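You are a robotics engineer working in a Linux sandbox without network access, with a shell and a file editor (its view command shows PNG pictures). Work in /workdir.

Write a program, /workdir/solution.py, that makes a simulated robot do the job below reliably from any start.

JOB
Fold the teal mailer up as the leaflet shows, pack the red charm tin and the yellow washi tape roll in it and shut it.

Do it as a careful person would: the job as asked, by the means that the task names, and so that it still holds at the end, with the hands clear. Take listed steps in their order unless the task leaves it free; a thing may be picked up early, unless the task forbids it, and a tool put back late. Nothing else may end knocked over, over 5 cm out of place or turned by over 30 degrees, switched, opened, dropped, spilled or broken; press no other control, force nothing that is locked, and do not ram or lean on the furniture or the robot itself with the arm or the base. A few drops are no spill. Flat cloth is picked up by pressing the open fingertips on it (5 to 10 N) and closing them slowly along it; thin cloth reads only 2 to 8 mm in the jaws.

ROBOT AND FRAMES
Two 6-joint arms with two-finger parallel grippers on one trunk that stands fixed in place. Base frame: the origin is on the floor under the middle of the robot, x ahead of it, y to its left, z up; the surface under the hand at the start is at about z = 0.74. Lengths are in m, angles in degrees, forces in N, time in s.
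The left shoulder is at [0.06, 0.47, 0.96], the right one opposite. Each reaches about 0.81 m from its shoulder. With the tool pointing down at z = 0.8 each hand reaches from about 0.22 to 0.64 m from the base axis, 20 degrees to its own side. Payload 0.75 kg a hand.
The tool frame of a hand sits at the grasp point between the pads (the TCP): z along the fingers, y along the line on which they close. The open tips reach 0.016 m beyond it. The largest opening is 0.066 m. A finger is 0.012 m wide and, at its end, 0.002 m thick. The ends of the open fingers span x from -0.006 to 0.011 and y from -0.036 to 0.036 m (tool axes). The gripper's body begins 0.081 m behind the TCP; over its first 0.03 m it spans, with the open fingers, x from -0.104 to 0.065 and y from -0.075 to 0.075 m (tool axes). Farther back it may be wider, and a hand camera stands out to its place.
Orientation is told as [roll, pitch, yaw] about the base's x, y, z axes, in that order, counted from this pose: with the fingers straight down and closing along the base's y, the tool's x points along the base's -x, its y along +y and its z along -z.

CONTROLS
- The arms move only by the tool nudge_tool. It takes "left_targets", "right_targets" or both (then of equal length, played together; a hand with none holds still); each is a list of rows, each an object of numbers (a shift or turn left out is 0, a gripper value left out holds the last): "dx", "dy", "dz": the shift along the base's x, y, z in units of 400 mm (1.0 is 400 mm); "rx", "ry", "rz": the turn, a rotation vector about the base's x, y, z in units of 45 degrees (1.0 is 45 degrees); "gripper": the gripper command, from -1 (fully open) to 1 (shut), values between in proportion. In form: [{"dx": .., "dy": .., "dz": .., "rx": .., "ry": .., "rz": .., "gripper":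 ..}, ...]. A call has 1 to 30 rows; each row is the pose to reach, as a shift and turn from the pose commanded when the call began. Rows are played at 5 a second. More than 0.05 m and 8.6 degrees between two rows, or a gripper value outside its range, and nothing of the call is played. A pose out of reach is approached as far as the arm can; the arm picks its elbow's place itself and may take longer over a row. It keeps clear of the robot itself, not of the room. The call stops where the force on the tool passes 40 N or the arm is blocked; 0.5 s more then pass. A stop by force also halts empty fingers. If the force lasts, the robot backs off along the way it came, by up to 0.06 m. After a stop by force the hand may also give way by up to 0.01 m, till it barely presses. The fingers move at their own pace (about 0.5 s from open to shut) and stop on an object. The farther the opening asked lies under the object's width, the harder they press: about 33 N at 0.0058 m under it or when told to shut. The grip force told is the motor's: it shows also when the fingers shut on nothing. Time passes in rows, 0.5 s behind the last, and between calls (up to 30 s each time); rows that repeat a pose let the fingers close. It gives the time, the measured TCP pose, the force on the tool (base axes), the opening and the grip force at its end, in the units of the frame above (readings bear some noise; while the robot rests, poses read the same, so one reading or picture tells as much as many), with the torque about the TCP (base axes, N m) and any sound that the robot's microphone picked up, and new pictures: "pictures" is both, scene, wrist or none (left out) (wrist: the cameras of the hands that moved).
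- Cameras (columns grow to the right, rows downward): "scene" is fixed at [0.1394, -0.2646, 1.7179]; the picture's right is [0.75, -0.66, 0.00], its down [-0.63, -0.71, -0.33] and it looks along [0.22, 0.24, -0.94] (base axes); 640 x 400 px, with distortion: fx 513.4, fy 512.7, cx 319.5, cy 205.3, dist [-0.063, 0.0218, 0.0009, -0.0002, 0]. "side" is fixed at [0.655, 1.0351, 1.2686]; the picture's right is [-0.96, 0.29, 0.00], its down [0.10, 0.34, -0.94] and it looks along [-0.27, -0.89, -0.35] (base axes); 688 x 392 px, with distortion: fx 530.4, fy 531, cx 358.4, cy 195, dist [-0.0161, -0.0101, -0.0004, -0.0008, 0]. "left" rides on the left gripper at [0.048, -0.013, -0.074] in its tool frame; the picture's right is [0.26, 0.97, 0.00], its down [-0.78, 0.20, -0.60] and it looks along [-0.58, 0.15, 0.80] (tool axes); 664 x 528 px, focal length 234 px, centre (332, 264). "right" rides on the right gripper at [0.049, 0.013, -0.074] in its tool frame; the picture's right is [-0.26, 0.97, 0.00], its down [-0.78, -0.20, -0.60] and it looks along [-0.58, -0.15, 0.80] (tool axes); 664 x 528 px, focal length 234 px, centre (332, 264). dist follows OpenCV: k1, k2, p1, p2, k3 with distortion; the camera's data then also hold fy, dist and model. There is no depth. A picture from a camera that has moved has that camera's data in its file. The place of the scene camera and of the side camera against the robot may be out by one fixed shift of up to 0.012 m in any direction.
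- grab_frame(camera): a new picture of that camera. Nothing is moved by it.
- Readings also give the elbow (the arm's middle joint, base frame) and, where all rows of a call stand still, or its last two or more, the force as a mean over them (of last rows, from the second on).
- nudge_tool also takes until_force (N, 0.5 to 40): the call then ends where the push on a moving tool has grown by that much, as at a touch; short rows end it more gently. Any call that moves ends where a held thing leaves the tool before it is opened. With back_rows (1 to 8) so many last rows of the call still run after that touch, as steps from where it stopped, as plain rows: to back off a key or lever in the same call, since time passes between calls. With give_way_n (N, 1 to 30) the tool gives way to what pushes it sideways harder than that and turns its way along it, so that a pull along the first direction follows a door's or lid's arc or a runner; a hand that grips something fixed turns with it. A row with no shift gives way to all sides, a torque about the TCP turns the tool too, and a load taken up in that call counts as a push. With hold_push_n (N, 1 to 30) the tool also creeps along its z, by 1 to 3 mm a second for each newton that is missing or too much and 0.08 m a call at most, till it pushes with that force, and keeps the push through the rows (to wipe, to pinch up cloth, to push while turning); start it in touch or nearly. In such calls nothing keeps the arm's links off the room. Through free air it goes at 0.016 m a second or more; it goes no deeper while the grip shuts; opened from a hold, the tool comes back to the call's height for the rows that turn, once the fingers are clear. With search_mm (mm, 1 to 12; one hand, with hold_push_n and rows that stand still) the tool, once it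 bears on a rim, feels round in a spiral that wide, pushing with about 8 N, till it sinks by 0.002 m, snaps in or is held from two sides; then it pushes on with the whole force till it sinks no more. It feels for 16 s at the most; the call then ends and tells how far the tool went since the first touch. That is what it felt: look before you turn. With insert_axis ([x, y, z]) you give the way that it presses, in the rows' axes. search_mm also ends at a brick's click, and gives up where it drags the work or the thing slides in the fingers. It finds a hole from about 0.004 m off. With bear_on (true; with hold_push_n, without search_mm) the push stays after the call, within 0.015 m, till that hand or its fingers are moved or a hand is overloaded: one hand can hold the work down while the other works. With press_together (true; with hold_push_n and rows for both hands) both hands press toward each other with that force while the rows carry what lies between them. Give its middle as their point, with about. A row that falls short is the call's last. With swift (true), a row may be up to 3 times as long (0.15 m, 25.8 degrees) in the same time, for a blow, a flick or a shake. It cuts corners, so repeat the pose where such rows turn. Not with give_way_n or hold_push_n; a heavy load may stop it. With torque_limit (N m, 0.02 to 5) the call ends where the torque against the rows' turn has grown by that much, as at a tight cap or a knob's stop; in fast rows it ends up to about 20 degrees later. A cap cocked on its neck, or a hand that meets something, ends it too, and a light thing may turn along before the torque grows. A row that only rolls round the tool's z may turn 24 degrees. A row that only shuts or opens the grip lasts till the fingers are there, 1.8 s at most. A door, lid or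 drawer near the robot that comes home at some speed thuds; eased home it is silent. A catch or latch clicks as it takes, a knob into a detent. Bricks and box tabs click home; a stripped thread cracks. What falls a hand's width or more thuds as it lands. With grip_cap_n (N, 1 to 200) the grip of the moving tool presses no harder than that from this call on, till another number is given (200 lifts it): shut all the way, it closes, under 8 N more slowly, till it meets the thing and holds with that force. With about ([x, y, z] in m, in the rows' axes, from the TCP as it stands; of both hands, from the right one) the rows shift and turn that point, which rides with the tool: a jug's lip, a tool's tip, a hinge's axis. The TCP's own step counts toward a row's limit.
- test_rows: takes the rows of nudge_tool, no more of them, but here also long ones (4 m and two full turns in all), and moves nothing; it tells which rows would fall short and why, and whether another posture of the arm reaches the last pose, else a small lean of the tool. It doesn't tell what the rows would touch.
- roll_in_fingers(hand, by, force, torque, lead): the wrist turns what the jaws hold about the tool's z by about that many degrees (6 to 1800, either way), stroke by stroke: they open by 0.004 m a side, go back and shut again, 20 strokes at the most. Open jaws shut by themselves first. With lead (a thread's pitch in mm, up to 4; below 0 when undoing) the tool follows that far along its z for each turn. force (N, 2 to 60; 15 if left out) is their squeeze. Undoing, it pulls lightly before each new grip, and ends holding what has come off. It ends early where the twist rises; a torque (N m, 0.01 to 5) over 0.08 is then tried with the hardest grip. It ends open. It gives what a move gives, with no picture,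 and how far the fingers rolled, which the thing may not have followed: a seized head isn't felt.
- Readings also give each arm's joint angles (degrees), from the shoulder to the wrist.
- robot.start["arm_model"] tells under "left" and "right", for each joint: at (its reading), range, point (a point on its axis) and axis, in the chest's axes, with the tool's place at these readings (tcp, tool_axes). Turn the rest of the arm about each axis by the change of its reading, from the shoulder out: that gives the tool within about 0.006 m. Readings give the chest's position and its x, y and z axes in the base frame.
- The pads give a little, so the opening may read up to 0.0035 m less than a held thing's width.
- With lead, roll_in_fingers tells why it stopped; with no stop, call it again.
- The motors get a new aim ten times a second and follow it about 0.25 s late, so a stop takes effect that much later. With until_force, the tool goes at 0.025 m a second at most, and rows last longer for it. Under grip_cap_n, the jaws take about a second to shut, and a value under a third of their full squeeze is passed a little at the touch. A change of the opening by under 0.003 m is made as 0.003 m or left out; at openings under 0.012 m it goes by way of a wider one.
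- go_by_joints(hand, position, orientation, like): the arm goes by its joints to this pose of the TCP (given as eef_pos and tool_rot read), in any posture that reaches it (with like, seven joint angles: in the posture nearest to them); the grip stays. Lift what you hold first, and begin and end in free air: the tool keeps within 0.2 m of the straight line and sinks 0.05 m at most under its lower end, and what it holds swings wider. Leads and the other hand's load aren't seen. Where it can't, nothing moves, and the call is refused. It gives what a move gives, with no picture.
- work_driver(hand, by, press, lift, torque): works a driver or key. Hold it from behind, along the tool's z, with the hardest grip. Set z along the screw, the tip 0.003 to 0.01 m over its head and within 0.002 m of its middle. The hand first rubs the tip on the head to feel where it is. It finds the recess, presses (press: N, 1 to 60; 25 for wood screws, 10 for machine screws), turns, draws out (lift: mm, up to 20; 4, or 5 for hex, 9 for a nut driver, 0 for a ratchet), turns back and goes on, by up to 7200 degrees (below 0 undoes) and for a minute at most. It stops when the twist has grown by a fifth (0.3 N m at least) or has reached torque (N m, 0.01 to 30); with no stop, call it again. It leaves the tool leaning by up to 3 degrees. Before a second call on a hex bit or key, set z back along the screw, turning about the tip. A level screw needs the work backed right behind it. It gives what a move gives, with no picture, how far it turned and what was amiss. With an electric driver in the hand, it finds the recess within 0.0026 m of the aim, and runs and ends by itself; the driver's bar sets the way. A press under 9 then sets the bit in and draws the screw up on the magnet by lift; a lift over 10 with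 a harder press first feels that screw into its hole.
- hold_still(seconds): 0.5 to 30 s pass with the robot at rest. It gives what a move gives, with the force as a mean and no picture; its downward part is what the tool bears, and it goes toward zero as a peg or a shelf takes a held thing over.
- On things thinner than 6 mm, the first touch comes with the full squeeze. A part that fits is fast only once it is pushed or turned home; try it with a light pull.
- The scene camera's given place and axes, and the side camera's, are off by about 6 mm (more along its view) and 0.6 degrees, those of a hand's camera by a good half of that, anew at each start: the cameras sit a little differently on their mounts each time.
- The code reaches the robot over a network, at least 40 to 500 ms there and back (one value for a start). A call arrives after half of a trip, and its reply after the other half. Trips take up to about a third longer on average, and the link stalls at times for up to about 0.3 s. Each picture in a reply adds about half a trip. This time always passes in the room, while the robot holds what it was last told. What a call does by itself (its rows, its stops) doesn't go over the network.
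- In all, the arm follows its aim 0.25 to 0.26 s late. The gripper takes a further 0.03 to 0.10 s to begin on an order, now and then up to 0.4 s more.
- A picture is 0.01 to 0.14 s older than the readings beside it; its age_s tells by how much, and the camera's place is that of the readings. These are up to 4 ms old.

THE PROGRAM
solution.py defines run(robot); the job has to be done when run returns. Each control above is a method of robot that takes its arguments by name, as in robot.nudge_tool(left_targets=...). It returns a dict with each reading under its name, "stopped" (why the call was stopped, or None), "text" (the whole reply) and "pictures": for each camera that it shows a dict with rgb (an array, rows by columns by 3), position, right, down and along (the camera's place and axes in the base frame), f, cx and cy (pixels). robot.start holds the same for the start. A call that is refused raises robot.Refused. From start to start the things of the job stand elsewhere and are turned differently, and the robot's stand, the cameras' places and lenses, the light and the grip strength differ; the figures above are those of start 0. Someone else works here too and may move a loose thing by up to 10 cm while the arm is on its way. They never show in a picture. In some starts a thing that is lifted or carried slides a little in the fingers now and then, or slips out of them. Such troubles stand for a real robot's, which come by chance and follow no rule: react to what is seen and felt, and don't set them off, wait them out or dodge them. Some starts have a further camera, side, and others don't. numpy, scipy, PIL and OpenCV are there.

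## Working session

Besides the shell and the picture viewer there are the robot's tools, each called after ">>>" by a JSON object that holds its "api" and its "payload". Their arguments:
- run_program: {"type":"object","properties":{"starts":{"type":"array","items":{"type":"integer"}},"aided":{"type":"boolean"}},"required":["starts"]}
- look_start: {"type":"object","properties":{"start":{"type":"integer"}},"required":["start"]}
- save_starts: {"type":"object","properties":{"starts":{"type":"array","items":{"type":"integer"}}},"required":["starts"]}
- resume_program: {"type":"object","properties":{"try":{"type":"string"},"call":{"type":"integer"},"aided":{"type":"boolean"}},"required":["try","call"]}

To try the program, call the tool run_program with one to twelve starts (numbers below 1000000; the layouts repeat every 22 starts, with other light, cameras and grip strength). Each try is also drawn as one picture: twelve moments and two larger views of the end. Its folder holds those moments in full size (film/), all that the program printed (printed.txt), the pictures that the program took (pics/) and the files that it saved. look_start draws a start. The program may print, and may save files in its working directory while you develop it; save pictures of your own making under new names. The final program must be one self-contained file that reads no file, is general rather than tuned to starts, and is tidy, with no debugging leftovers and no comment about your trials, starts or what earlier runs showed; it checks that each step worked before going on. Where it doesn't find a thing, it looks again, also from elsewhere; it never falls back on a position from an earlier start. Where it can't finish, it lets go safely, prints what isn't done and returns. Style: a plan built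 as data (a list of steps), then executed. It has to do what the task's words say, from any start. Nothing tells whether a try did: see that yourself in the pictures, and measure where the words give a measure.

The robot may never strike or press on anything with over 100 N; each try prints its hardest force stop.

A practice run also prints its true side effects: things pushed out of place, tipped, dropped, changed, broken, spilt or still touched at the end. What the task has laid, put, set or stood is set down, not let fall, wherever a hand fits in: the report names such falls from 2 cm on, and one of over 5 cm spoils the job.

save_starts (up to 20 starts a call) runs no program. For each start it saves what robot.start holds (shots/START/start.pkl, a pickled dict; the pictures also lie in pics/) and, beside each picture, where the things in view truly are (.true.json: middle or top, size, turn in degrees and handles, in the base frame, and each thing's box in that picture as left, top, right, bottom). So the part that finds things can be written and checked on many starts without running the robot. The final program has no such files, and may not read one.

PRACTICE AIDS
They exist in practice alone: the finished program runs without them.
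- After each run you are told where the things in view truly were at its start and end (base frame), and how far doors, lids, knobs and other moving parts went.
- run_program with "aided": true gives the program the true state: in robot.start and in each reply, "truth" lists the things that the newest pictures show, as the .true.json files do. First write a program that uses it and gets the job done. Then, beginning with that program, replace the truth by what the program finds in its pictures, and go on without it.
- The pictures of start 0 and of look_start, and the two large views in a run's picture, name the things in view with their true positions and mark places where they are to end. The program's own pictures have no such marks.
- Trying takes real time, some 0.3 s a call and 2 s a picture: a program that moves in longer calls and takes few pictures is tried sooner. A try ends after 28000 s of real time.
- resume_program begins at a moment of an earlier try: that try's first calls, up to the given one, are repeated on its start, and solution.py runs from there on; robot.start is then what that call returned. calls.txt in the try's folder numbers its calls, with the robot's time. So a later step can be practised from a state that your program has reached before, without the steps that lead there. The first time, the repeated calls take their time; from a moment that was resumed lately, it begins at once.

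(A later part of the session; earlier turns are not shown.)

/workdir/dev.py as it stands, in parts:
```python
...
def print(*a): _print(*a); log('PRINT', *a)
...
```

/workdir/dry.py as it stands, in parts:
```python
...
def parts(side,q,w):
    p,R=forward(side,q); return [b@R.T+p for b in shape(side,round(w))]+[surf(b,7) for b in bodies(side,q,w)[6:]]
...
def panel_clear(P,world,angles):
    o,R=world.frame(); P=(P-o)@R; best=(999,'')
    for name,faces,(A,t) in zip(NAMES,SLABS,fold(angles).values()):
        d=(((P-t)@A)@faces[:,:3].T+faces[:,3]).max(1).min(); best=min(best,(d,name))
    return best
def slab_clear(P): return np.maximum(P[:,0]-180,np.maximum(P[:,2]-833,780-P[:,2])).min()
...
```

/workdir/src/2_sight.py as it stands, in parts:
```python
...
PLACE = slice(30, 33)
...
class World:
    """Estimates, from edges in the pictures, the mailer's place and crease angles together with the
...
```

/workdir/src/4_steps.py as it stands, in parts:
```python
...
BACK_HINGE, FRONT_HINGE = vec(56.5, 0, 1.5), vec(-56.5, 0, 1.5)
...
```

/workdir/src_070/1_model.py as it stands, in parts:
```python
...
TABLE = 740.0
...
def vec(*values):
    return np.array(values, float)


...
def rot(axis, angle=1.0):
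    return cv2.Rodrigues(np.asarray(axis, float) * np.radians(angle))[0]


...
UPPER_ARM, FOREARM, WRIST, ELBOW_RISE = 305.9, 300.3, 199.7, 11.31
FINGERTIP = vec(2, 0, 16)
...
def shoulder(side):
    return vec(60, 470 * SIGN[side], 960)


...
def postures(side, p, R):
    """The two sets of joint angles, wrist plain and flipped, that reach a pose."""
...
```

```bash
cd /workdir && cat dev.py cfg.py build.py dry.py dry3.py sm.py st.sh ed.py x1.py
```

```text
# ---- development hooks
import os, pickle, inspect, time, glob
np.set_printoptions(precision=0, suppress=True, linewidth=250)
SH = {'front': 'F', 'back': 'B', 'lid': 'Lid', 'tuck': 'T'}
for _s in SIGN:
    _c = _s[0].upper()
    SH.update({f'{_s} front ear': f'e{_c}F', f'{_s} back ear': f'e{_c}B', f'{_s} outer': f'o{_c}', f'{_s} top': f't{_c}', f'{_s} inner': f'i{_c}', f'{_s} wing': f'w{_c}'})
LONG = {n: 'teal mailer ' + {'front': 'front wall', 'back': 'back wall', 'tuck': 'tuck flap'}.get(n, n.replace('outer', 'outer wall').replace('inner', 'inner wall').replace('top', 'wall top').replace('wing', 'lid wing')) for n in SH}
class D: n = 0; truth = {}; shown = {}; looks = []; step = 0; guard = False; exp = None; stop = 99; shift = 0; fresh = set()
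def log(*a):
    with open('log.txt', 'a') as f: f.write(' '.join(map(str, a)) + '\n')
def I(v): return ','.join(f'{x:.0f}' for x in np.round(v) + 0)
def true_place():
    m = D.truth.get('teal mailer')
    return None if m is None else np.r_[np.array(m['centre'][:2]) * 1000, (m['yaw'] + 180) % 180 - 90]
def true_angles(fresh=False): return {n: D.truth[LONG[n]]['now'] for n in SH if LONG[n] in (D.fresh if fresh else D.truth)}
def caller():
    skip = {'caller', 'dev_call', 'play', 'move', 'go', 'swing', 'shift', '<lambda>', '<genexpr>', '<listcomp>', 'wait'}
    out = []; f = inspect.currentframe()
    while f and len(out) < 2:
        if f.f_code.co_name not in skip: out.append(f.f_code.co_name)
        f = f.f_back
    return '/'.join(out[::-1])
_call = Rig.call
def dev_call(self, control, **kw):
    D.n += 1
    try: r = _call(self, control, **kw)
    except Exception as e:
        log(D.n, 'REFUSED', control, caller(), str(e)[:300]); raise
    D.fresh = {t['name'] for t in r.get('truth') or []}; D.truth.update({t['name']: t for t in r.get('truth') or []})
    if control != 'grab_frame':
        ch = {n: a for n, a in true_angles().items() if abs(a - D.shown.get(n, 0)) > 1.5}; D.shown.update(ch)
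        hs = [h for h in self.hands.values() if h.side + '_targets' in kw]
        t = ' '.join(f"{h.side[0]}:e({I(h.lag())}) w{h.width:.0f} {np.linalg.norm(r[h.side + '_wrist_force']):.0f}N" for h in hs) or kw.get('hand', '')
        tp = true_place(); m = D.truth.get('teal mailer', {})
        log(D.n, f"{r['clock']:.0f}s", caller(), t, '|', '' if tp is None else I(tp - self.world.place), f"tilt{m['tilt']}" if m.get('tilt') else '', '|', ' '.join(f'{SH[n]}={a:.0f}' for n, a in ch.items()),
            *[l[:200] for l in r['text'].split('\n') if 'heard' in l or 'reach' in l], 'STOP ' + r['stopped'][:100] if r['stopped'] else '')
    return r
Rig.call = dev_call
_shoot = Rig.shoot
def dev_shoot(self, *cams):
    n = D.n; V = _shoot(self, *cams)
    D.last = [dict(name=v.name, png=cv2.imencode('.png', v.lens['rgb'])[1], n=n + 1 + i, lens={k: x for k, x in v.lens.items() if k != 'rgb'}, read={k: x for k, x in self.reply.items() if k[:5] in ('left_', 'right')}) for i, v in enumerate(V)]
    return V
Rig.shoot = dev_shoot
_look = Rig.look
def dev_look(self, *cams, creases=(), slip=4):
    before = deepcopy(self.world.__dict__); t = time.process_time(); err = None
    try: _look(self, *cams, creases=creases, slip=slip)
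    except Failed as e: err = e
    w = self.world
    pickle.dump(dict(before=before, views=D.last, creases=list(creases), slip=slip, truth=D.truth, fresh=D.fresh, step=D.step, after=w.__dict__, n=D.n), open('looks.pkl', 'ab'))
    tp, ta = true_place(), true_angles(True)
    bad = {n: a for n, a in ta.items() if abs(a - w.angles[n]) > 3 and n not in self.locked}
    log(D.n, 'LOOK', ''.join(c[0] for c in cams), I(w.place), 'err', '' if tp is None else np.round(w.place - tp, 1).tolist(), 'ag', [round(float(w.agreement([v])), 2) for v in self.views], f'{time.process_time() - t:.1f}s',
        ' '.join(f'{SH[n]}={w.angles[n]:.0f}' + (f'({ta[n]:.0f})' if n in ta else '') for n in SH if n in creases or n in bad))
    if err: log('   POOR FIT'); raise err
    if D.guard:
        for n, a in bad.items():
            if abs(a - w.angles[n]) > 6 and 'top' not in n and 'inner' not in n: w.expect({n: a}, 3); log('   GUARD', n)
    if creases == () and slip > 4: save(self, 'looked')
Rig.look = dev_look
_spot = World.spot
def dev_spot(self, view, thing):
    s = _spot(self, view, thing); t = D.truth.get(thing.name)
    if s.likeness > 0.4: log(D.n, 'SPOT', thing.name[:3], view.name, f'{s.likeness:.2f}', I(s.place), '' if t is None else 'err ' + I(np.array(s.place) - np.array(t['centre'][:2]) * 1000))
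    return s
World.spot = dev_spot
def save(rig, tag):
    st = dict(world=rig.world.__dict__, hands={s: {k: v for k, v in h.__dict__.items() if k != 'rig'} for s, h in rig.hands.items()}, locked=rig.locked, n=D.n, step=D.step, truth=D.truth, reply={k: v for k, v in rig.reply.items() if k != 'pictures'})
    pickle.dump(st, open(f'state{D.n}.pkl', 'wb')); log(f'=== {D.n} {tag}')
_survey = survey
def survey(rig, creases=()):
    _survey(rig, creases); save(rig, 'surveyed')
_print = print
def print(*a): _print(*a); log('PRINT', *a)
def load(robot):
    rig = Rig(robot); D.truth = {t['name']: t for t in robot.start.get('truth') or []}
    if robot.start['clock'] > 0:
        start = os.getcwd().split('_start')[-1]
        f = [l for l in open('/workdir/resume.txt').read().split() if f'_start{start}/' in l][-1]
        st = pickle.load(open('/workdir/runs/' + f, 'rb')); rig.world.__dict__.update(st['world']); D.n, D.step = st['n'], st['step']; rig.locked = st.get('locked', {}); D.truth = {**st['truth'], **D.truth}; rig.reply = {**st['reply'], **rig.reply}
        for s, h in st['hands'].items(): rig.hands[s].__dict__.update(h)
        rig.shoot('scene', *SIGN); D.n -= 0
    return rig
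def run(robot):
    D.rig = rig = load(robot); first = D.step + (D.step > 6 and D.shift)
    if D.exp and D.exp(rig) is None: return
    for D.step, step in list(enumerate(PLAN))[first:D.stop]:
        log(f'##### {D.step} {step.name}')
        if not carry_out(rig, step):
            withdraw(rig); print('Not done:', step.name); return
    print('finished')
def ta(*names): t = true_angles(); log('   ', ' '.join(f'{SH[n]}={t[n]:.1f}' for n in names), 'grip', [D.rig.reply[s + '_grasp_force'] for s in SIGN], [round(h.width, 1) for h in D.rig.hands.values()])
def snap(cam, name): cv2.imwrite(f'{name}.png', D.rig.call('grab_frame', camera=cam)['pictures'][cam]['rgb'][:, :, ::-1])
D.guard=False; D.stop=99
import sys,glob
s=''.join(open(f).read() for f in sorted(glob.glob('/workdir/src/[1-5]_*.py')))
for extra in sys.argv[1:]: s+='\n\n'+open('/workdir/'+extra).read()
open('/workdir/solution.py','w').write(s); compile(s,'solution.py','exec'); print(len(s.split('\n')),'lines')
import glob,sys,pickle,json,inspect
exec(''.join(open(f).read() for f in sorted(glob.glob('/workdir/src/[1-5]_*.py'))))
np.set_printoptions(precision=0,suppress=True,linewidth=200)
from scipy.spatial import cKDTree
def surf(c,n=7):
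    s=np.linspace(0,1,n)[:,None,None,None]; return np.unique((c[:,None]*s+c*(1-s)).reshape(-1,3).round(1),axis=0)
from functools import lru_cache
@lru_cache(None)
def shape(side,w):
    a=w/2; y=-13*SIGN[side]
    F=[np.vstack([cuboid((-3,7),(s*a,s*(a+2)),(16,)),cuboid((-30,20),(s*(a+7),s*(a+33)),(-60,-80))]) for s in (1,-1)]
    return [surf(b) for b in F+[cuboid((-22,22),(-75,75),(-100,-78)),cuboid((-28,28),(-25,25),(-215,-81)),cuboid((-108,-40),(-23,23),(-148,-98)),cuboid((25,65),(y-10,y+10),(-92,-68))]]
def parts(side,q,w):
    p,R=forward(side,q); return [b@R.T+p for b in shape(side,round(w))]+[surf(b,7) for b in bodies(side,q,w)[6:]]
PN=['fing','fing','rail','neck','motor','cam','upper','fore']
def panel_clear(P,world,angles):
    o,R=world.frame(); P=(P-o)@R; best=(999,'')
    for name,faces,(A,t) in zip(NAMES,SLABS,fold(angles).values()):
        d=(((P-t)@A)@faces[:,:3].T+faces[:,3]).max(1).min(); best=min(best,(d,name))
    return best
def slab_clear(P): return np.maximum(P[:,0]-180,np.maximum(P[:,2]-833,780-P[:,2])).min()
def where():
    st=[f.function for f in inspect.stack(0)]; skip={'where','note','check','nudge_tool','go_by_joints','call','play','move','go','swing','jump','shift','grip','touch','hold','release','<lambda>','<genexpr>'}
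    return '/'.join([s for s in st if s not in skip][:2][::-1])
LO=vec(-180,-105,-100,-175,-105,-175); HI=vec(180,70,178,175,126,175)
class Fake:
    class Refused(Exception): pass
    def __init__(s,start):
        s.start=start; s.q={h:joints_read(start,h) for h in SIGN}; s.w={h:66. for h in SIGN}; s.seen={}; s.after={}; s.t=0
    def reply(s):
        r={'text':'','stopped':None}
        for h in SIGN:
            p,R=forward(h,s.q[h]); r[h+'_eef_pos']=p/1000; r[h+'_tool_rot']=Rotation.from_matrix(R@DOWN).as_euler('xyz',degrees=True); r[h+'_joint angles']=np.insert(s.q[h],2,0); r[h+'_width']=s.w[h]/1000
        return r
    def note(s,kind,val,txt=''):
        k=(where(),kind)
        if k not in s.seen or val<s.seen[k][0]: s.seen[k]=(val,txt)
    def check(s,h,q,jump):
        P=parts(h,q,s.w[h]); w=s.rig.world; o=[x for x in SIGN if x!=h][0]; tag='J ' if jump else ''
        m=np.minimum(q-LO,HI-q)
        if m.min()<8: s.note(tag+h[0]+' joint',m.min(),str(q))
        if not jump and abs(q[4])<15: s.note(h[0]+' q6',abs(q[4]))
        d=np.linalg.norm(chain(h,q)[1][3]-shoulder(h))
        if d>560: s.note(tag+h[0]+' reach',-d)
        for k in range(0 if jump else 2,6):
            d,n=panel_clear(P[k],w,w.angles)
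            if not jump: d,n=max((d,n),panel_clear(P[k],w,{**w.angles,**s.after}))
            if d<(14 if jump else 6): s.note(tag+h[0]+' panel',d,PN[k]+' '+n)
            z=P[k][:,2].min()-TABLE
            if z<15: s.note(tag+h[0]+' table',z,PN[k])
        for k in range(6):
            d=slab_clear(P[k])
            if d<12: s.note(tag+h[0]+' slab',d,PN[k])
        d=cKDTree(np.vstack(P)).query(np.vstack(parts(o,s.q[o],s.w[o])))[0].min()
        if d<20: s.note(tag+'arms',d)
    def go_by_joints(s,hand,position,orientation,like):
        q=np.delete(like,2); n=int(np.abs(q-s.q[hand]).max()/12)+2
        for t in np.linspace(0,1,n)[1:]: s.check(hand,s.q[hand]*(1-t)+q*t,True)
        s.t+=1.2+np.abs(q-s.q[hand]).max()/60; s.q[hand]=q; return s.reply()
    def nudge_tool(s,grip_cap_n=0,**kw):
        for k,rows in kw.items():
            h=k[:-8]; a=np.array([[0]*6]+[[r[x] for x in ('dx','dy','dz','rx','ry','rz')] for r in rows])
            dp=np.linalg.norm(np.diff(a[:,:3],axis=0),axis=1).max()*400; Rs=[rot(x*45) for x in a[:,3:]]; da=max(np.linalg.norm(turn_between(x,y)) for x,y in zip(Rs,Rs[1:]))
            if dp>45 or da>8.3: s.note('rows',-da,f'{dp:.0f}mm {da:.1f}deg')
        for i in range(len(rows)):
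            for k,rows in kw.items():
                h=k[:-8]; s.q[h]=TRACE[h][i]
                if 'gripper' in rows[i]: s.w[h]=(1-rows[i]['gripper'])*33
                if i%3==2 or i==len(rows)-1: s.check(h,s.q[h],False)
        s.t+=len(rows)/5+0.8; return s.reply()
    def hold_still(s,seconds): s.t+=seconds; return s.reply()
TRACE={}; rows0=Hand.rows
def rows(self,targets):
    q=self.aim; TRACE[self.side]=[]
    for t in targets: q=inverse(self.side,t.p,t.R,q); TRACE[self.side].append(q)
    return rows0(self,targets)
Hand.rows=rows
def look(self,*cams,creases=(),slip=0): self.robot.t+=0.8*len(cams)
Rig.look=look; Rig.shoot=lambda self,*c:[None]*len(c)
AT={}
World.spot=lambda self,v,th: Sighting(1,*AT[th])
def check_held(hand,thing):
    p,R=forward(hand.side,hand.aim); AT[thing]=(tuple((p+R@(FINGERTIP+hand.mirror@Y*GRIPS[thing].offset))[:2]),0)
def dry(i,first=1,last=99,show=True):
    r=pickle.load(open(f'/workdir/shots/{i}/start.pkl','rb')); T={x['name']:x for f in glob.glob(f'/workdir/shots/{i}/pics/*.true.json') for x in json.load(open(f))['things']}
    f=Fake(r); rig=f.rig=Rig(f); m=T['teal mailer']; rig.world.state[PLACE]=*np.array(m['centre'][:2])*1000,m['yaw']+90; rig.views=[None]
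    for th in (TIN,TAPE): AT[th]=(tuple(np.array(T[th.name]['centre'][:2])*1000),T[th.name]['yaw'])
    for h in rig.hands.values(): h.jump(h.fixed(vec(320, 290, 200), tool(90, 15, -90)))
    for k,st in enumerate(PLAN[1:last],1):
        if k<first:
            rig.world.expect(st.folds)
            if st.station is not None: rig.world.suppose(st.station)
            if k==first-1: survey(rig); f.seen={}
            continue
        if 'out of the way' in st.name and st.done(rig): continue
        f.after=st.folds; t=f.t
        if st.station is not None: bring(rig,st.station)
        st.act(rig); rig.world.expect(st.folds); survey(rig)
        if show: print(k,st.name,round(f.t-t))
        for (wh,kind),(v,txt) in f.seen.items(): print('   ','' if show else i,wh.replace('dry/','').replace('<module>/',''),kind,round(v),txt)
        f.seen={}
    return f.t
if __name__=='__main__':
    print(dry(*map(int,sys.argv[1:])))
import glob,sys,pickle,json,inspect
exec(''.join(open(f).read() for f in sorted(glob.glob('/workdir/src/[1-5]_*.py'))))
np.set_printoptions(precision=0,suppress=True,linewidth=200)
from scipy.spatial import cKDTree
def surf(c,n=7):
    s=np.linspace(0,1,n)[:,None,None,None]; return np.unique((c[:,None]*s+c*(1-s)).reshape(-1,3).round(1),axis=0)
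from functools import lru_cache
@lru_cache(None)
def shape(side,w):
    a=w/2; y=-13*SIGN[side]
    F=[np.vstack([cuboid((-3,7),(s*a,s*(a+2)),(16,)),cuboid((-30,20),(s*(a+7),s*(a+33)),(-60,-80))]) for s in (1,-1)]
    return [surf(b) for b in F+[cuboid((-22,22),(-75,75),(-100,-78)),cuboid((-28,28),(-25,25),(-215,-81)),cuboid((-108,-40),(-23,23),(-148,-98)),cuboid((25,65),(y-10,y+10),(-92,-68))]]
def parts(side,q,w):
    p,R=forward(side,q); return [b@R.T+p for b in shape(side,round(w))]+[surf(b,7) for b in bodies(side,q,w)[6:]]
PN=['fing','fing','rail','neck','motor','cam','upper','fore']
def panel_clear(P,world,angles):
    o,R=world.frame(); P=(P-o)@R; best=(999,'')
    for name,faces,(A,t) in zip(NAMES,SLABS,fold(angles).values()):
        d=(((P-t)@A)@faces[:,:3].T+faces[:,3]).max(1).min(); best=min(best,(d,name))
    return best
def slab_clear(P): return np.maximum(P[:,0]-180,np.maximum(P[:,2]-833,780-P[:,2])).min()
def where():
    st=[f.function for f in inspect.stack(0)]; skip={'where','note','check','nudge_tool','go_by_joints','call','play','move','go','swing','jump','shift','grip','touch','hold','release','<lambda>','<genexpr>'}
    return '/'.join([s for s in st if s not in skip][:2][::-1])
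LO=vec(-180,-105,-100,-175,-105,-175); HI=vec(180,70,178,175,126,175)
def closest(P,Q,h):
    return h[0]+' '+min((cKDTree(a).query(b)[0].min(),PN[i]+'-'+PN[j]) for i,a in enumerate(P) for j,b in enumerate(Q))[1]
class Fake:
    class Refused(Exception): pass
    def __init__(s,start):
        s.start=start; s.q={h:joints_read(start,h) for h in SIGN}; s.w={h:66. for h in SIGN}; s.seen={}; s.after={}; s.t=0
    def reply(s):
        r={'text':'','stopped':None}
        for h in SIGN:
            p,R=forward(h,s.q[h]); r[h+'_eef_pos']=p/1000; r[h+'_tool_rot']=Rotation.from_matrix(R@DOWN).as_euler('xyz',degrees=True); r[h+'_joint angles']=np.insert(s.q[h],2,0); r[h+'_width']=s.w[h]/1000
< truncated lines 240-269 >
...=0),axis=1).max()*400; Rs=[rot(x*45) for x in a[:,3:]]; da=max(np.linalg.norm(turn_between(x,y)) for x,y in zip(Rs,Rs[1:]))
            if dp>45 or da>8.3: s.note('rows',-da,f'{dp:.0f}mm {da:.1f}deg')
        for i in range(len(rows)):
            for k,rows in kw.items():
                h=k[:-8]; s.q[h]=TRACE[h][i]
                if 'gripper' in rows[i]: s.w[h]=(1-rows[i]['gripper'])*33
                if i%3==2 or i==len(rows)-1: s.check(h,s.q[h],False)
        s.t+=len(rows)/5+0.8; return s.reply()
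    def hold_still(s,seconds): s.t+=seconds; return s.reply()
TRACE={}; rows0=Hand.rows
def rows(self,targets):
    q=self.aim; TRACE[self.side]=[]
    for t in targets: q=inverse(self.side,t.p,t.R,q); TRACE[self.side].append(q)
    return rows0(self,targets)
Hand.rows=rows
def look(self,*cams,creases=(),slip=0): self.robot.t+=0.8*len(cams)
Rig.look=look; Rig.shoot=lambda self,*c:[None]*len(c)
AT={}
World.spot=lambda self,v,th: Sighting(1,*AT[th])
def check_held(hand,thing):
    p,R=forward(hand.side,hand.aim); AT[thing]=(tuple((p+R@(FINGERTIP+hand.mirror@Y*GRIPS[thing].offset))[:2]),0)
def dry(i,first=1,last=99,show=True):
    r=pickle.load(open(f'/workdir/shots/{i}/start.pkl','rb')); T={x['name']:x for f in glob.glob(f'/workdir/shots/{i}/pics/*.true.json') for x in json.load(open(f))['things']}
    f=Fake(r); rig=f.rig=Rig(f); m=T['teal mailer']; rig.world.state[PLACE]=*np.array(m['centre'][:2])*1000,m['yaw']+90; rig.views=[None]
    for th in (TIN,TAPE): AT[th]=(tuple(np.array(T[th.name]['centre'][:2])*1000),T[th.name]['yaw'])
    for h in rig.hands.values(): h.jump(h.fixed(vec(320, 290, 200), tool(90, 15, -90)))
    for k,st in enumerate(PLAN[1:last],1):
        if k<first:
            rig.world.expect(st.folds)
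            if st.station is not None: rig.world.suppose(st.station)
            if k==first-1: survey(rig); f.seen={}
            continue
        if 'out of the way' in st.name and st.done(rig): continue
        f.after=st.folds; t=f.t
        if st.station is not None: bring(rig,st.station)
        st.act(rig); rig.world.expect(st.folds); survey(rig)
        if show: print(k,st.name,round(f.t-t))
        for (wh,kind),(v,txt) in f.seen.items(): print('   ','' if show else i,wh.replace('dry/','').replace('<module>/',''),kind,round(v),txt)
        f.seen={}
    return f.t
if __name__=='__main__':
    print(dry(*map(int,sys.argv[1:])))
import sys,re,glob
# per start: per step: duration, surveys, prise lifts, drags, prints
for d in sorted(glob.glob(f'runs/{sys.argv[1]}_start*')):
    L=open(d+'/log.txt').read().split('##### ')[1:]; out=[]
    for s in L:
        n=s.split()[0]; t=re.findall(r'^\d+ (\d+)s',s,re.M)
        if not t: continue
        f=''
        dr=len(re.findall(r'bring/drag',s))//2+len(re.findall(r'carry/grip',s))//2
        su=s.count('surveyed')-dr; pr=len(re.findall(r'prise/touch',s))//2
        if dr: f+=f'd{dr}'
        if su>1: f+=f'x{su}'
        if pr>1: f+=f'p{pr}'
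        if 'PRINT' in s.replace('PRINT finished',''): f+='!'
        if f: out.append(f'{n}:{f}')
    print(d[5:],t[-1] if t else '',' '.join(out),'|',[l[6:100] for l in open(d+'/log.txt') if l.startswith('PRINT')][:2])
#!/bin/bash
# st.sh RUN STEP : changed lines of a step
awk "/##### $2 /{f=1;print;next} /#####/{f=0} f" runs/$1/log.txt | grep -E "LOOK|[A-Za-z]=[-0-9]|PRINT|STOP|heard|tilt|REFUSED|reach" | sed -e 's/carry_out\///; s/ w0 / /g; s/  */ /g; s/ err / e/; s/, /,/g' | cut -c1-${3:-130}
def sub(f,a,b):
    f={'1':'src/1_model.py','2':'src/2_sight.py','3':'src/3_motion.py','4':'src/4_steps.py','5':'src/5_plan.py'}.get(str(f),f)
    s=open('/workdir/'+f).read(); assert s.count(a)==1,(f,a,s.count(a)); open('/workdir/'+f,'w').write(s.replace(a,b))
def exp(rig):
    hand = rig.hands['right']; _go = Hand.go
    def go(self, *ways, **k):
        if self is hand and k.get('step') == 5 and len(ways) == 5 and SPLIT:
            for w in ways: _go(self, w, **k); rep()
        else:
            _go(self, *ways, **k)
            if self is hand and k.get('step') == 5: rep()
    def rep():
        t = true_angles(); l = t['lid'] + t['back'] - 90
        p = hand.now(-hand.width / 2).at; e = rot(-Y, l + t['tuck']).T @ (p - on_tuck(l, t['tuck'], 0, 0) - vec(*(true_place() - P0)[:2], 0) * [1, -1, 1])
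        log('RES', f"lid {l:.0f} T {t['tuck']:.0f} off {e[0]:.1f} along {e[2]:.1f}", I(true_place() - P0))
    P0 = true_place(); Hand.go = go
    return True
SPLIT = True
D.exp = exp
```

```bash
cd /workdir && for s in 23 30 25 26; do echo "--- $s"; awk "/##### 4 /{f=1;print;next} /#####/{f=0} f" runs/076_start$s/log.txt | grep -E "tip_back_wall |LOOK|prise " | sed -e 's/carry_out\///; s/ w0 / /g; s/  */ /g; s/ err / e/; s/, /,/g' | cut -c1-140 | head -24; done; ls runs/076_start23/film | head -20
```

```text
--- 23
62 LOOK slr 310,-8,0 e[1.3,2.3,-0.5] ag [0.8,0.85,0.78] 0.8s 
68 LOOK r 312,-7,-1 e[2.7,3.6,-0.6] ag [0.89] 0.5s eRB=-0(0)
69 99s tip_back_wall/prise l:e(0,0,0) 23N r:e(1,-1,2) w66 3N | -3,-4,1 | 
72 103s tip_back_wall/prise l:e(0,-1,0) 15N r:e(0,5,0) w66 20N | -3,-5,1 | 
73 105s tip_back_wall/prise l:e(0,-2,0) 16N r:e(2,-3,3) w66 11N | -2,-5,1 | eRB=15 
74 106s tip_back_wall/prise l:e(0,-2,0) 17N r:e(2,-3,4) w66 7N | -2,-5,1 | eRB=27 
75 108s tip_back_wall/prise l:e(0,-2,0) 16N r:e(2,-2,2) w66 6N | -2,-5,1 | eRB=37 
76 110s tip_back_wall/prise l:e(0,-2,0) 20N r:e(0,0,1) w66 10N | -2,-5,1 | eRB=13 
77 LOOK r 312,-9,0 e[2.2,3.0,-0.1] ag [0.93] 0.6s eRB=12(13)
81 119s tip_back_wall l:e(4,0,0) 18N r:e(11,12,0) w66 14N | 3,0,4 | B=2 Lid=-2 eRB=44 
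82 124s tip_back_wall l:e(3,0,0) 20N r:e(-12,-4,-1) w66 8N | 2,0,4 | eRB=60 
83 127s tip_back_wall | 3,0,4 | 
84 132s tip_back_wall l:e(3,0,0) 19N r:e(0,0,0) w66 9N | 3,0,4 | eRB=46 
92 LOOK slr 315,-6,4 e[1.2,2.5,-0.3] ag [0.84,0.88,0.75] 1.8s B=2 eRB=47(46)
106 LOOK slr 298,4,1 e[1.4,2.8,-0.5] ag [0.82,0.89,0.75] 0.8s 
112 LOOK r 299,4,0 e[2.4,3.3,-0.6] ag [0.87] 0.6s eRB=46(47)
116 184s tip_back_wall l:e(1,0,0) 22N r:e(1,-4,7) w66 8N | 0,-2,2 | eRB=156 
117 190s tip_back_wall l:e(1,0,0) 21N r:e(-11,-4,-1) w66 9N | 0,-2,2 | eRB=82 
118 192s tip_back_wall | 0,-2,2 | 
119 197s tip_back_wall l:e(4,0,0) 20N r:e(-1,0,0) w66 8N | 4,-1,5 | eRB=63 
127 LOOK slr 304,6,5 e[0.9,1.7,-0.2] ag [0.81,0.91,0.73] 1.9s B=0(-0) eRB=65(63)
133 LOOK r 305,6,5 e[2.5,3.3,-0.3] ag [0.85] 0.5s eRB=63(63)
137 226s tip_back_wall l:e(1,-1,0) 18N r:e(-2,-6,6) w66 8N | -1,-3,0 | eRB=162 
138 232s tip_back_wall l:e(1,-1,0) 22N r:e(-11,-4,-2) w66 9N | -1,-3,0 | eRB=88 
--- 30
66 LOOK slr 307,11,-5 e[1.0,3.5,0.8] ag [0.75,0.82,0.87] 0.7s 
72 LOOK r 309,10,-5 e[2.1,3.8,-0.3] ag [0.93] 0.6s eRB=1(0)
73 102s tip_back_wall/prise l:e(0,-1,0) 26N r:e(0,-1,-1) w66 3N | -2,-4,0 | 
76 106s tip_back_wall/prise l:e(1,-3,0) 18N r:e(2,4,0) w66 19N | -2,-6,0 | 
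77 108s tip_back_wall/prise l:e(1,-3,0) 15N r:e(1,-1,2) w66 9N | -1,-6,0 | eRB=14 
78 109s tip_back_wall/prise l:e(1,-3,0) 17N r:e(1,-2,3) w66 8N | -1,-6,0 | eRB=28 
79 110s tip_back_wall/prise l:e(1,-3,0) 16N r:e(1,-2,3) w66 7N | -1,-6,0 | eRB=39 
80 112s tip_back_wall/prise l:e(1,-3,0) 19N r:e(1,0,-1) w66 8N | -1,-6,0 | eRB=15 
81 LOOK r 310,8,-5 e[2.1,4.2,0.3] ag [0.92] 0.5s eRB=15(15)
85 121s tip_back_wall l:e(4,0,0) 18N r:e(12,9,1) w66 13N | 4,0,5 | B=5 eRB=44 
86 127s tip_back_wall l:e(4,1,0) 18N r:e(-13,-4,1) w66 9N | 4,1,6 | B=18 eRB=54 
87 129s tip_back_wall | 4,1,6 | 
88 134s tip_back_wall l:e(5,1,0) 20N r:e(0,0,0) w66 8N | 4,1,6 | eRB=41 
96 LOOK slr 314,13,1 e[1.0,2.8,0.7] ag [0.72,0.81,0.86] 1.7s B=16 eRB=39(41)
110 LOOK slr 299,6,0 e[1.1,2.4,0.1] ag [0.79,0.84,0.86] 1.0s 
116 LOOK r 300,8,0 e[2.0,3.8,-0.1] ag [0.84] 0.5s eRB=40(41)
120 187s tip_back_wall l:e(2,0,0) 20N r:e(6,4,3) w66 10N | 0,-3,2 | B=25 eRB=46 
121 193s tip_back_wall l:e(1,0,1) 22N r:e(9,11,-7) w66 16N | -1,-4,1 tilt1 | B=88 wR=-22 
122 195s tip_back_wall | -1,-4,1 tilt1 | 
123 200s tip_back_wall l:e(2,0,0) 21N r:e(-1,-2,0) w66 8N | 1,-3,2 | B=42 wR=-9 
131 LOOK slr 302,8,3 e[1.1,2.9,0.6] ag [0.75,0.77,0.87] 1.9s B=41 eRB=47(47) wR=-0(-9)
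--- 25
66 LOOK slr 299,12,-2 e[-1.1,-2.4,0.1] ag [0.77,0.78,0.84] 0.8s 
72 LOOK r 300,11,-2 e[0.2,-0.9,-0.1] ag [0.9] 0.4s eRB=0(0)
73 102s tip_back_wall/prise l:e(0,0,0) 24N r:e(0,0,1) w66 4N | 0,1,0 | 
76 106s tip_back_wall/prise l:e(0,-1,0) 16N r:e(1,4,0) w66 23N | 0,0,0 | 
77 107s tip_back_wall/prise l:e(1,-1,0) 16N r:e(0,-3,1) w66 9N | 1,-1,1 | eRB=12 
78 109s tip_back_wall/prise l:e(1,-1,0) 15N r:e(0,-3,2) w66 7N | 1,-1,1 | eRB=25 
79 110s tip_back_wall/prise l:e(1,-2,0) 18N r:e(0,-2,1) w66 5N | 1,-1,1 | eRB=36 
80 112s tip_back_wall/prise l:e(1,-2,0) 24N r:e(0,0,0) w66 10N | 1,-1,1 | eRB=12 
81 LOOK r 301,10,-2 e[-0.0,0.1,-0.7] ag [0.9] 0.5s eRB=14(12)
85 121s tip_back_wall l:e(4,1,0) 19N r:e(11,9,0) w66 12N | 5,4,5 | B=4 eRB=43 
86 126s tip_back_wall l:e(4,1,0) 21N r:e(19,14,-2) w66 10N | 5,4,5 | B=82 
87 129s tip_back_wall | 5,4,5 | 
88 133s tip_back_wall l:e(4,1,0) 21N r:e(-3,-1,2) w66 9N | 5,4,5 | B=39 eRB=21 
96 LOOK slr 305,12,2 e[-1.0,-2.2,-0.5] ag [0.78,0.76,0.83] 2.4s B=38 eRB=21(21)
--- 26
78 LOOK slr 308,17,-1 e[-3.6,1.2,0.3] ag [0.81,0.79,0.79] 0.8s 
84 LOOK r 310,16,-1 e[-2.3,1.5,0.1] ag [0.9] 0.4s eRB=-0(0)
85 108s tip_back_wall/prise l:e(0,0,0) 23N r:e(0,0,2) w66 4N | 2,-1,0 | 
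88 112s tip_back_wall/prise l:e(0,-1,0) 15N r:e(1,5,0) w66 20N | 2,-2,0 | 
89 114s tip_back_wall/prise l:e(0,-2,0) 17N r:e(-4,-6,3) w66 10N | 2,-2,0 | eRB=15 
90 115s tip_back_wall/prise l:e(0,-2,0) 20N r:e(-3,-5,2) w66 7N | 3,-2,0 | eRB=26 
91 116s tip_back_wall/prise l:e(0,-2,0) 19N r:e(-3,-4,1) w66 7N | 3,-2,0 | eRB=36 
92 118s tip_back_wall/prise l:e(0,-2,0) 21N r:e(1,-1,1) w66 11N | 3,-2,0 | eRB=12 
93 LOOK r 310,16,-1 e[-2.8,1.7,0.4] ag [0.89] 0.7s eRB=13(12)
97 126s tip_back_wall l:e(3,1,0) 20N r:e(11,8,-1) w66 13N | 7,1,4 | B=4 eRB=42 
98 132s tip_back_wall l:e(3,1,0) 20N r:e(18,13,-1) w66 12N | 7,1,4 | B=82 eRB=37 
99 134s tip_back_wall | 7,2,4 | 
100 139s tip_back_wall l:e(3,1,0) 21N r:e(-1,0,1) w66 10N | 7,1,4 | B=39 eRB=20 
108 LOOK slr 313,19,3 e[-4.0,0.8,0.5] ag [0.83,0.76,0.78] 2.3s B=37 eRB=19(20)
00_0s.png
01_22s.png
02_45s.png
03_57s.png
04_82s.png
05_98s.png
06_127s.png
07_159s.png
08_202s.png
09_232s.png
10_273s.png
11_315s.png
```

```bash
cd /workdir && cp -r src src_076 && cat > e40.py <<'E'
exec(open('dry.py').read().split("class Fake")[0])
def pose(place,wall,ear,slant,flipx,at=(30,31)):
    A=rot(-Y,wall)@rot(X,ear); axes=A@rot(Z,slant)@np.array([[0,0,-1],[1,0,0],[0,-1,0]])@rot(Z,180*flipx)
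    p=BACK_HINGE+85*Y+A@[*at,0]; M=np.diag([1,-1,1.]); B=rot(Z,place[2])@M
    R=B@axes@M; return vec(place[0],place[1],TABLE)+B@p-R@(M@FINGERTIP),R
w=World()
for place in ((300,5,0),):
  w.state[PLACE]=place
  for flipx in (0,1):
    for slant in (60,70):
      print('flipx',flipx,'slant',slant)
      for wall,ear in ((0,45),(0,60),(0,75),(0,90),(20,85),(40,85),(60,85),(75,85),(75,70),(45,70)):
        p,R=pose(place,wall,ear,slant,flipx); q=postures('right',p,R)[0]
        P=parts('right',q,40 if wall==0 else 3); ang={**w.angles,'back':wall,'right back ear':ear}
        print('  ',wall,ear,q,'reach',round(np.linalg.norm(p-WRIST*R[:,2]-shoulder('right'))),'slab',round(min(slab_clear(b) for b in P)),'panel',[(round(d),n) for d,n in [min(panel_clear(P[k],w,ang) for k in range(2,6))]],'z',round(min(b[:,2].min() for b in P[2:])-TABLE))
E
python3 e40.py
```

```text
flipx 0 slant 60
   0 45 [ 28.  52.  80.  55.  72. -14.] reach 500 slab 77 panel [(39, 'right wing')] z 19
   0 60 [33. 51. 73. 41. 74.  6.] reach 520 slab 77 panel [(52, 'right wing')] z 51
   0 75 [37. 55. 61. 29. 82. 25.] reach 549 slab 77 panel [(63, 'right back ear')] z 68
   0 90 [42. 64. 42. 20. 97. 40.] reach 585 slab 77 panel [(63, 'right back ear')] z 76
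   20 85 [46. 43. 75. 11. 65. 39.] reach 514 slab 77 panel [(63, 'right back ear')] z 123
   40 85 [55. 34. 93. -8. 44. 57.] reach 457 slab 77 panel [(63, 'right back ear')] z 116
   60 85 [ 64.  31. 106. -47.  35.  98.] reach 412 slab 55 panel [(63, 'right back ear')] z 84
   75 85 [ 72.  34. 111. -75.  42. 129.] reach 392 slab 32 panel [(50, 'floor')] z 53
   75 70 [  67.   29.  122. -105.   30.  147.] reach 345 slab 35 panel [(49, 'floor')] z 52
   45 70 [ 52.  28. 108.   2.  23.  38.] reach 404 slab 77 panel [(61, 'lid')] z 104
flipx 0 slant 70
   0 45 [ 29.  46.  91.  60.  60. -19.] reach 464 slab 77 panel [(50, 'right inner')] z 27
   0 60 [34. 44. 85. 42. 60.  4.] reach 487 slab 77 panel [(63, 'right back ear')] z 60
   0 75 [39. 47. 73. 26. 69. 25.] reach 520 slab 77 panel [(63, 'right back ear')] z 89
   0 90 [44. 55. 56. 14. 84. 41.] reach 560 slab 77 panel [(63, 'right back ear')] z 102
   20 85 [49. 38. 84.  4. 54. 46.] reach 488 slab 77 panel [(63, 'right back ear')] z 125
   40 85 [ 58.  32. 100. -24.  37.  74.] reach 435 slab 77 panel [(63, 'right back ear')] z 102
   60 85 [ 68.  32. 109. -67.  38. 120.] reach 398 slab 46 panel [(63, 'right back ear')] z 67
   75 85 [ 75.  37. 112. -87.  50. 143.] reach 387 slab 18 panel [(32, 'floor')] z 35
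   75 70 [  70.   33.  124. -117.   43.  162.] reach 335 slab 16 panel [(30, 'right front ear')] z 33
   45 70 [ 55.  26. 114. -36.  13.  77.] reach 378 slab 74 panel [(63, 'right back ear')] z 89
flipx 1 slant 60
   0 45 [ 29.  51.  81.  55.  72. 166.] reach 497 slab 77 panel [(34, 'right wing')] z 21
   0 60 [  33.   51.   74.   41.   74. -174.] reach 516 slab 77 panel [(50, 'right wing')] z 53
   0 75 [  38.   54.   63.   29.   82. -156.] reach 546 slab 77 panel [(61, 'right back ear')] z 65
   0 90 [  42.   63.   43.   20.   97. -140.] reach 582 slab 77 panel [(61, 'right back ear')] z 74
   20 85 [  47.   43.   76.   11.   65. -141.] reach 511 slab 77 panel [(61, 'right back ear')] z 111
   40 85 [  55.   33.   94.   -8.   44. -123.] reach 455 slab 51 panel [(61, 'right back ear')] z 128
   60 85 [ 65.  31. 106. -47.  35. -81.] reach 411 slab 7 panel [(61, 'right back ear')] z 85
   75 85 [ 72.  34. 111. -75.  42. -50.] reach 391 slab -25 panel [(38, 'right front ear')] z 41
   75 70 [  67.   30.  122. -106.   31.  -32.] reach 344 slab -24 panel [(34, 'right front ear')] z 36
   45 70 [  52.   27.  108.    1.   22. -142.] reach 401 slab 41 panel [(59, 'lid')] z 106
flipx 1 slant 70
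   0 45 [ 29.  45.  93.  60.  59. 160.] reach 460 slab 77 panel [(45, 'right wing')] z 28
   0 60 [  34.   44.   86.   42.   60. -176.] reach 483 slab 77 panel [(60, 'right back ear')] z 61
   0 75 [  40.   47.   74.   26.   68. -155.] reach 517 slab 77 panel [(60, 'right back ear')] z 81
   0 90 [  44.   54.   57.   14.   83. -139.] reach 558 slab 77 panel [(60, 'right back ear')] z 90
   20 85 [  50.   38.   85.    4.   54. -134.] reach 485 slab 77 panel [(60, 'right back ear')] z 123
   40 85 [  59.   31.  100.  -25.   36. -105.] reach 433 slab 34 panel [(60, 'right back ear')] z 112
   60 85 [ 69.  32. 109. -68.  38. -59.] reach 397 slab -10 panel [(55, 'floor')] z 58
   75 85 [ 75.  38. 112. -87.  50. -36.] reach 387 slab -23 panel [(10, 'right front ear')] z 13
   75 70 [  70.   34.  124. -117.   43.  -17.] reach 335 slab -20 panel [(13, 'right front ear')] z 9
   45 70 [  56.   26.  115.  -38.   13. -100.] reach 376 slab 23 panel [(60, 'right back ear')] z 88
```

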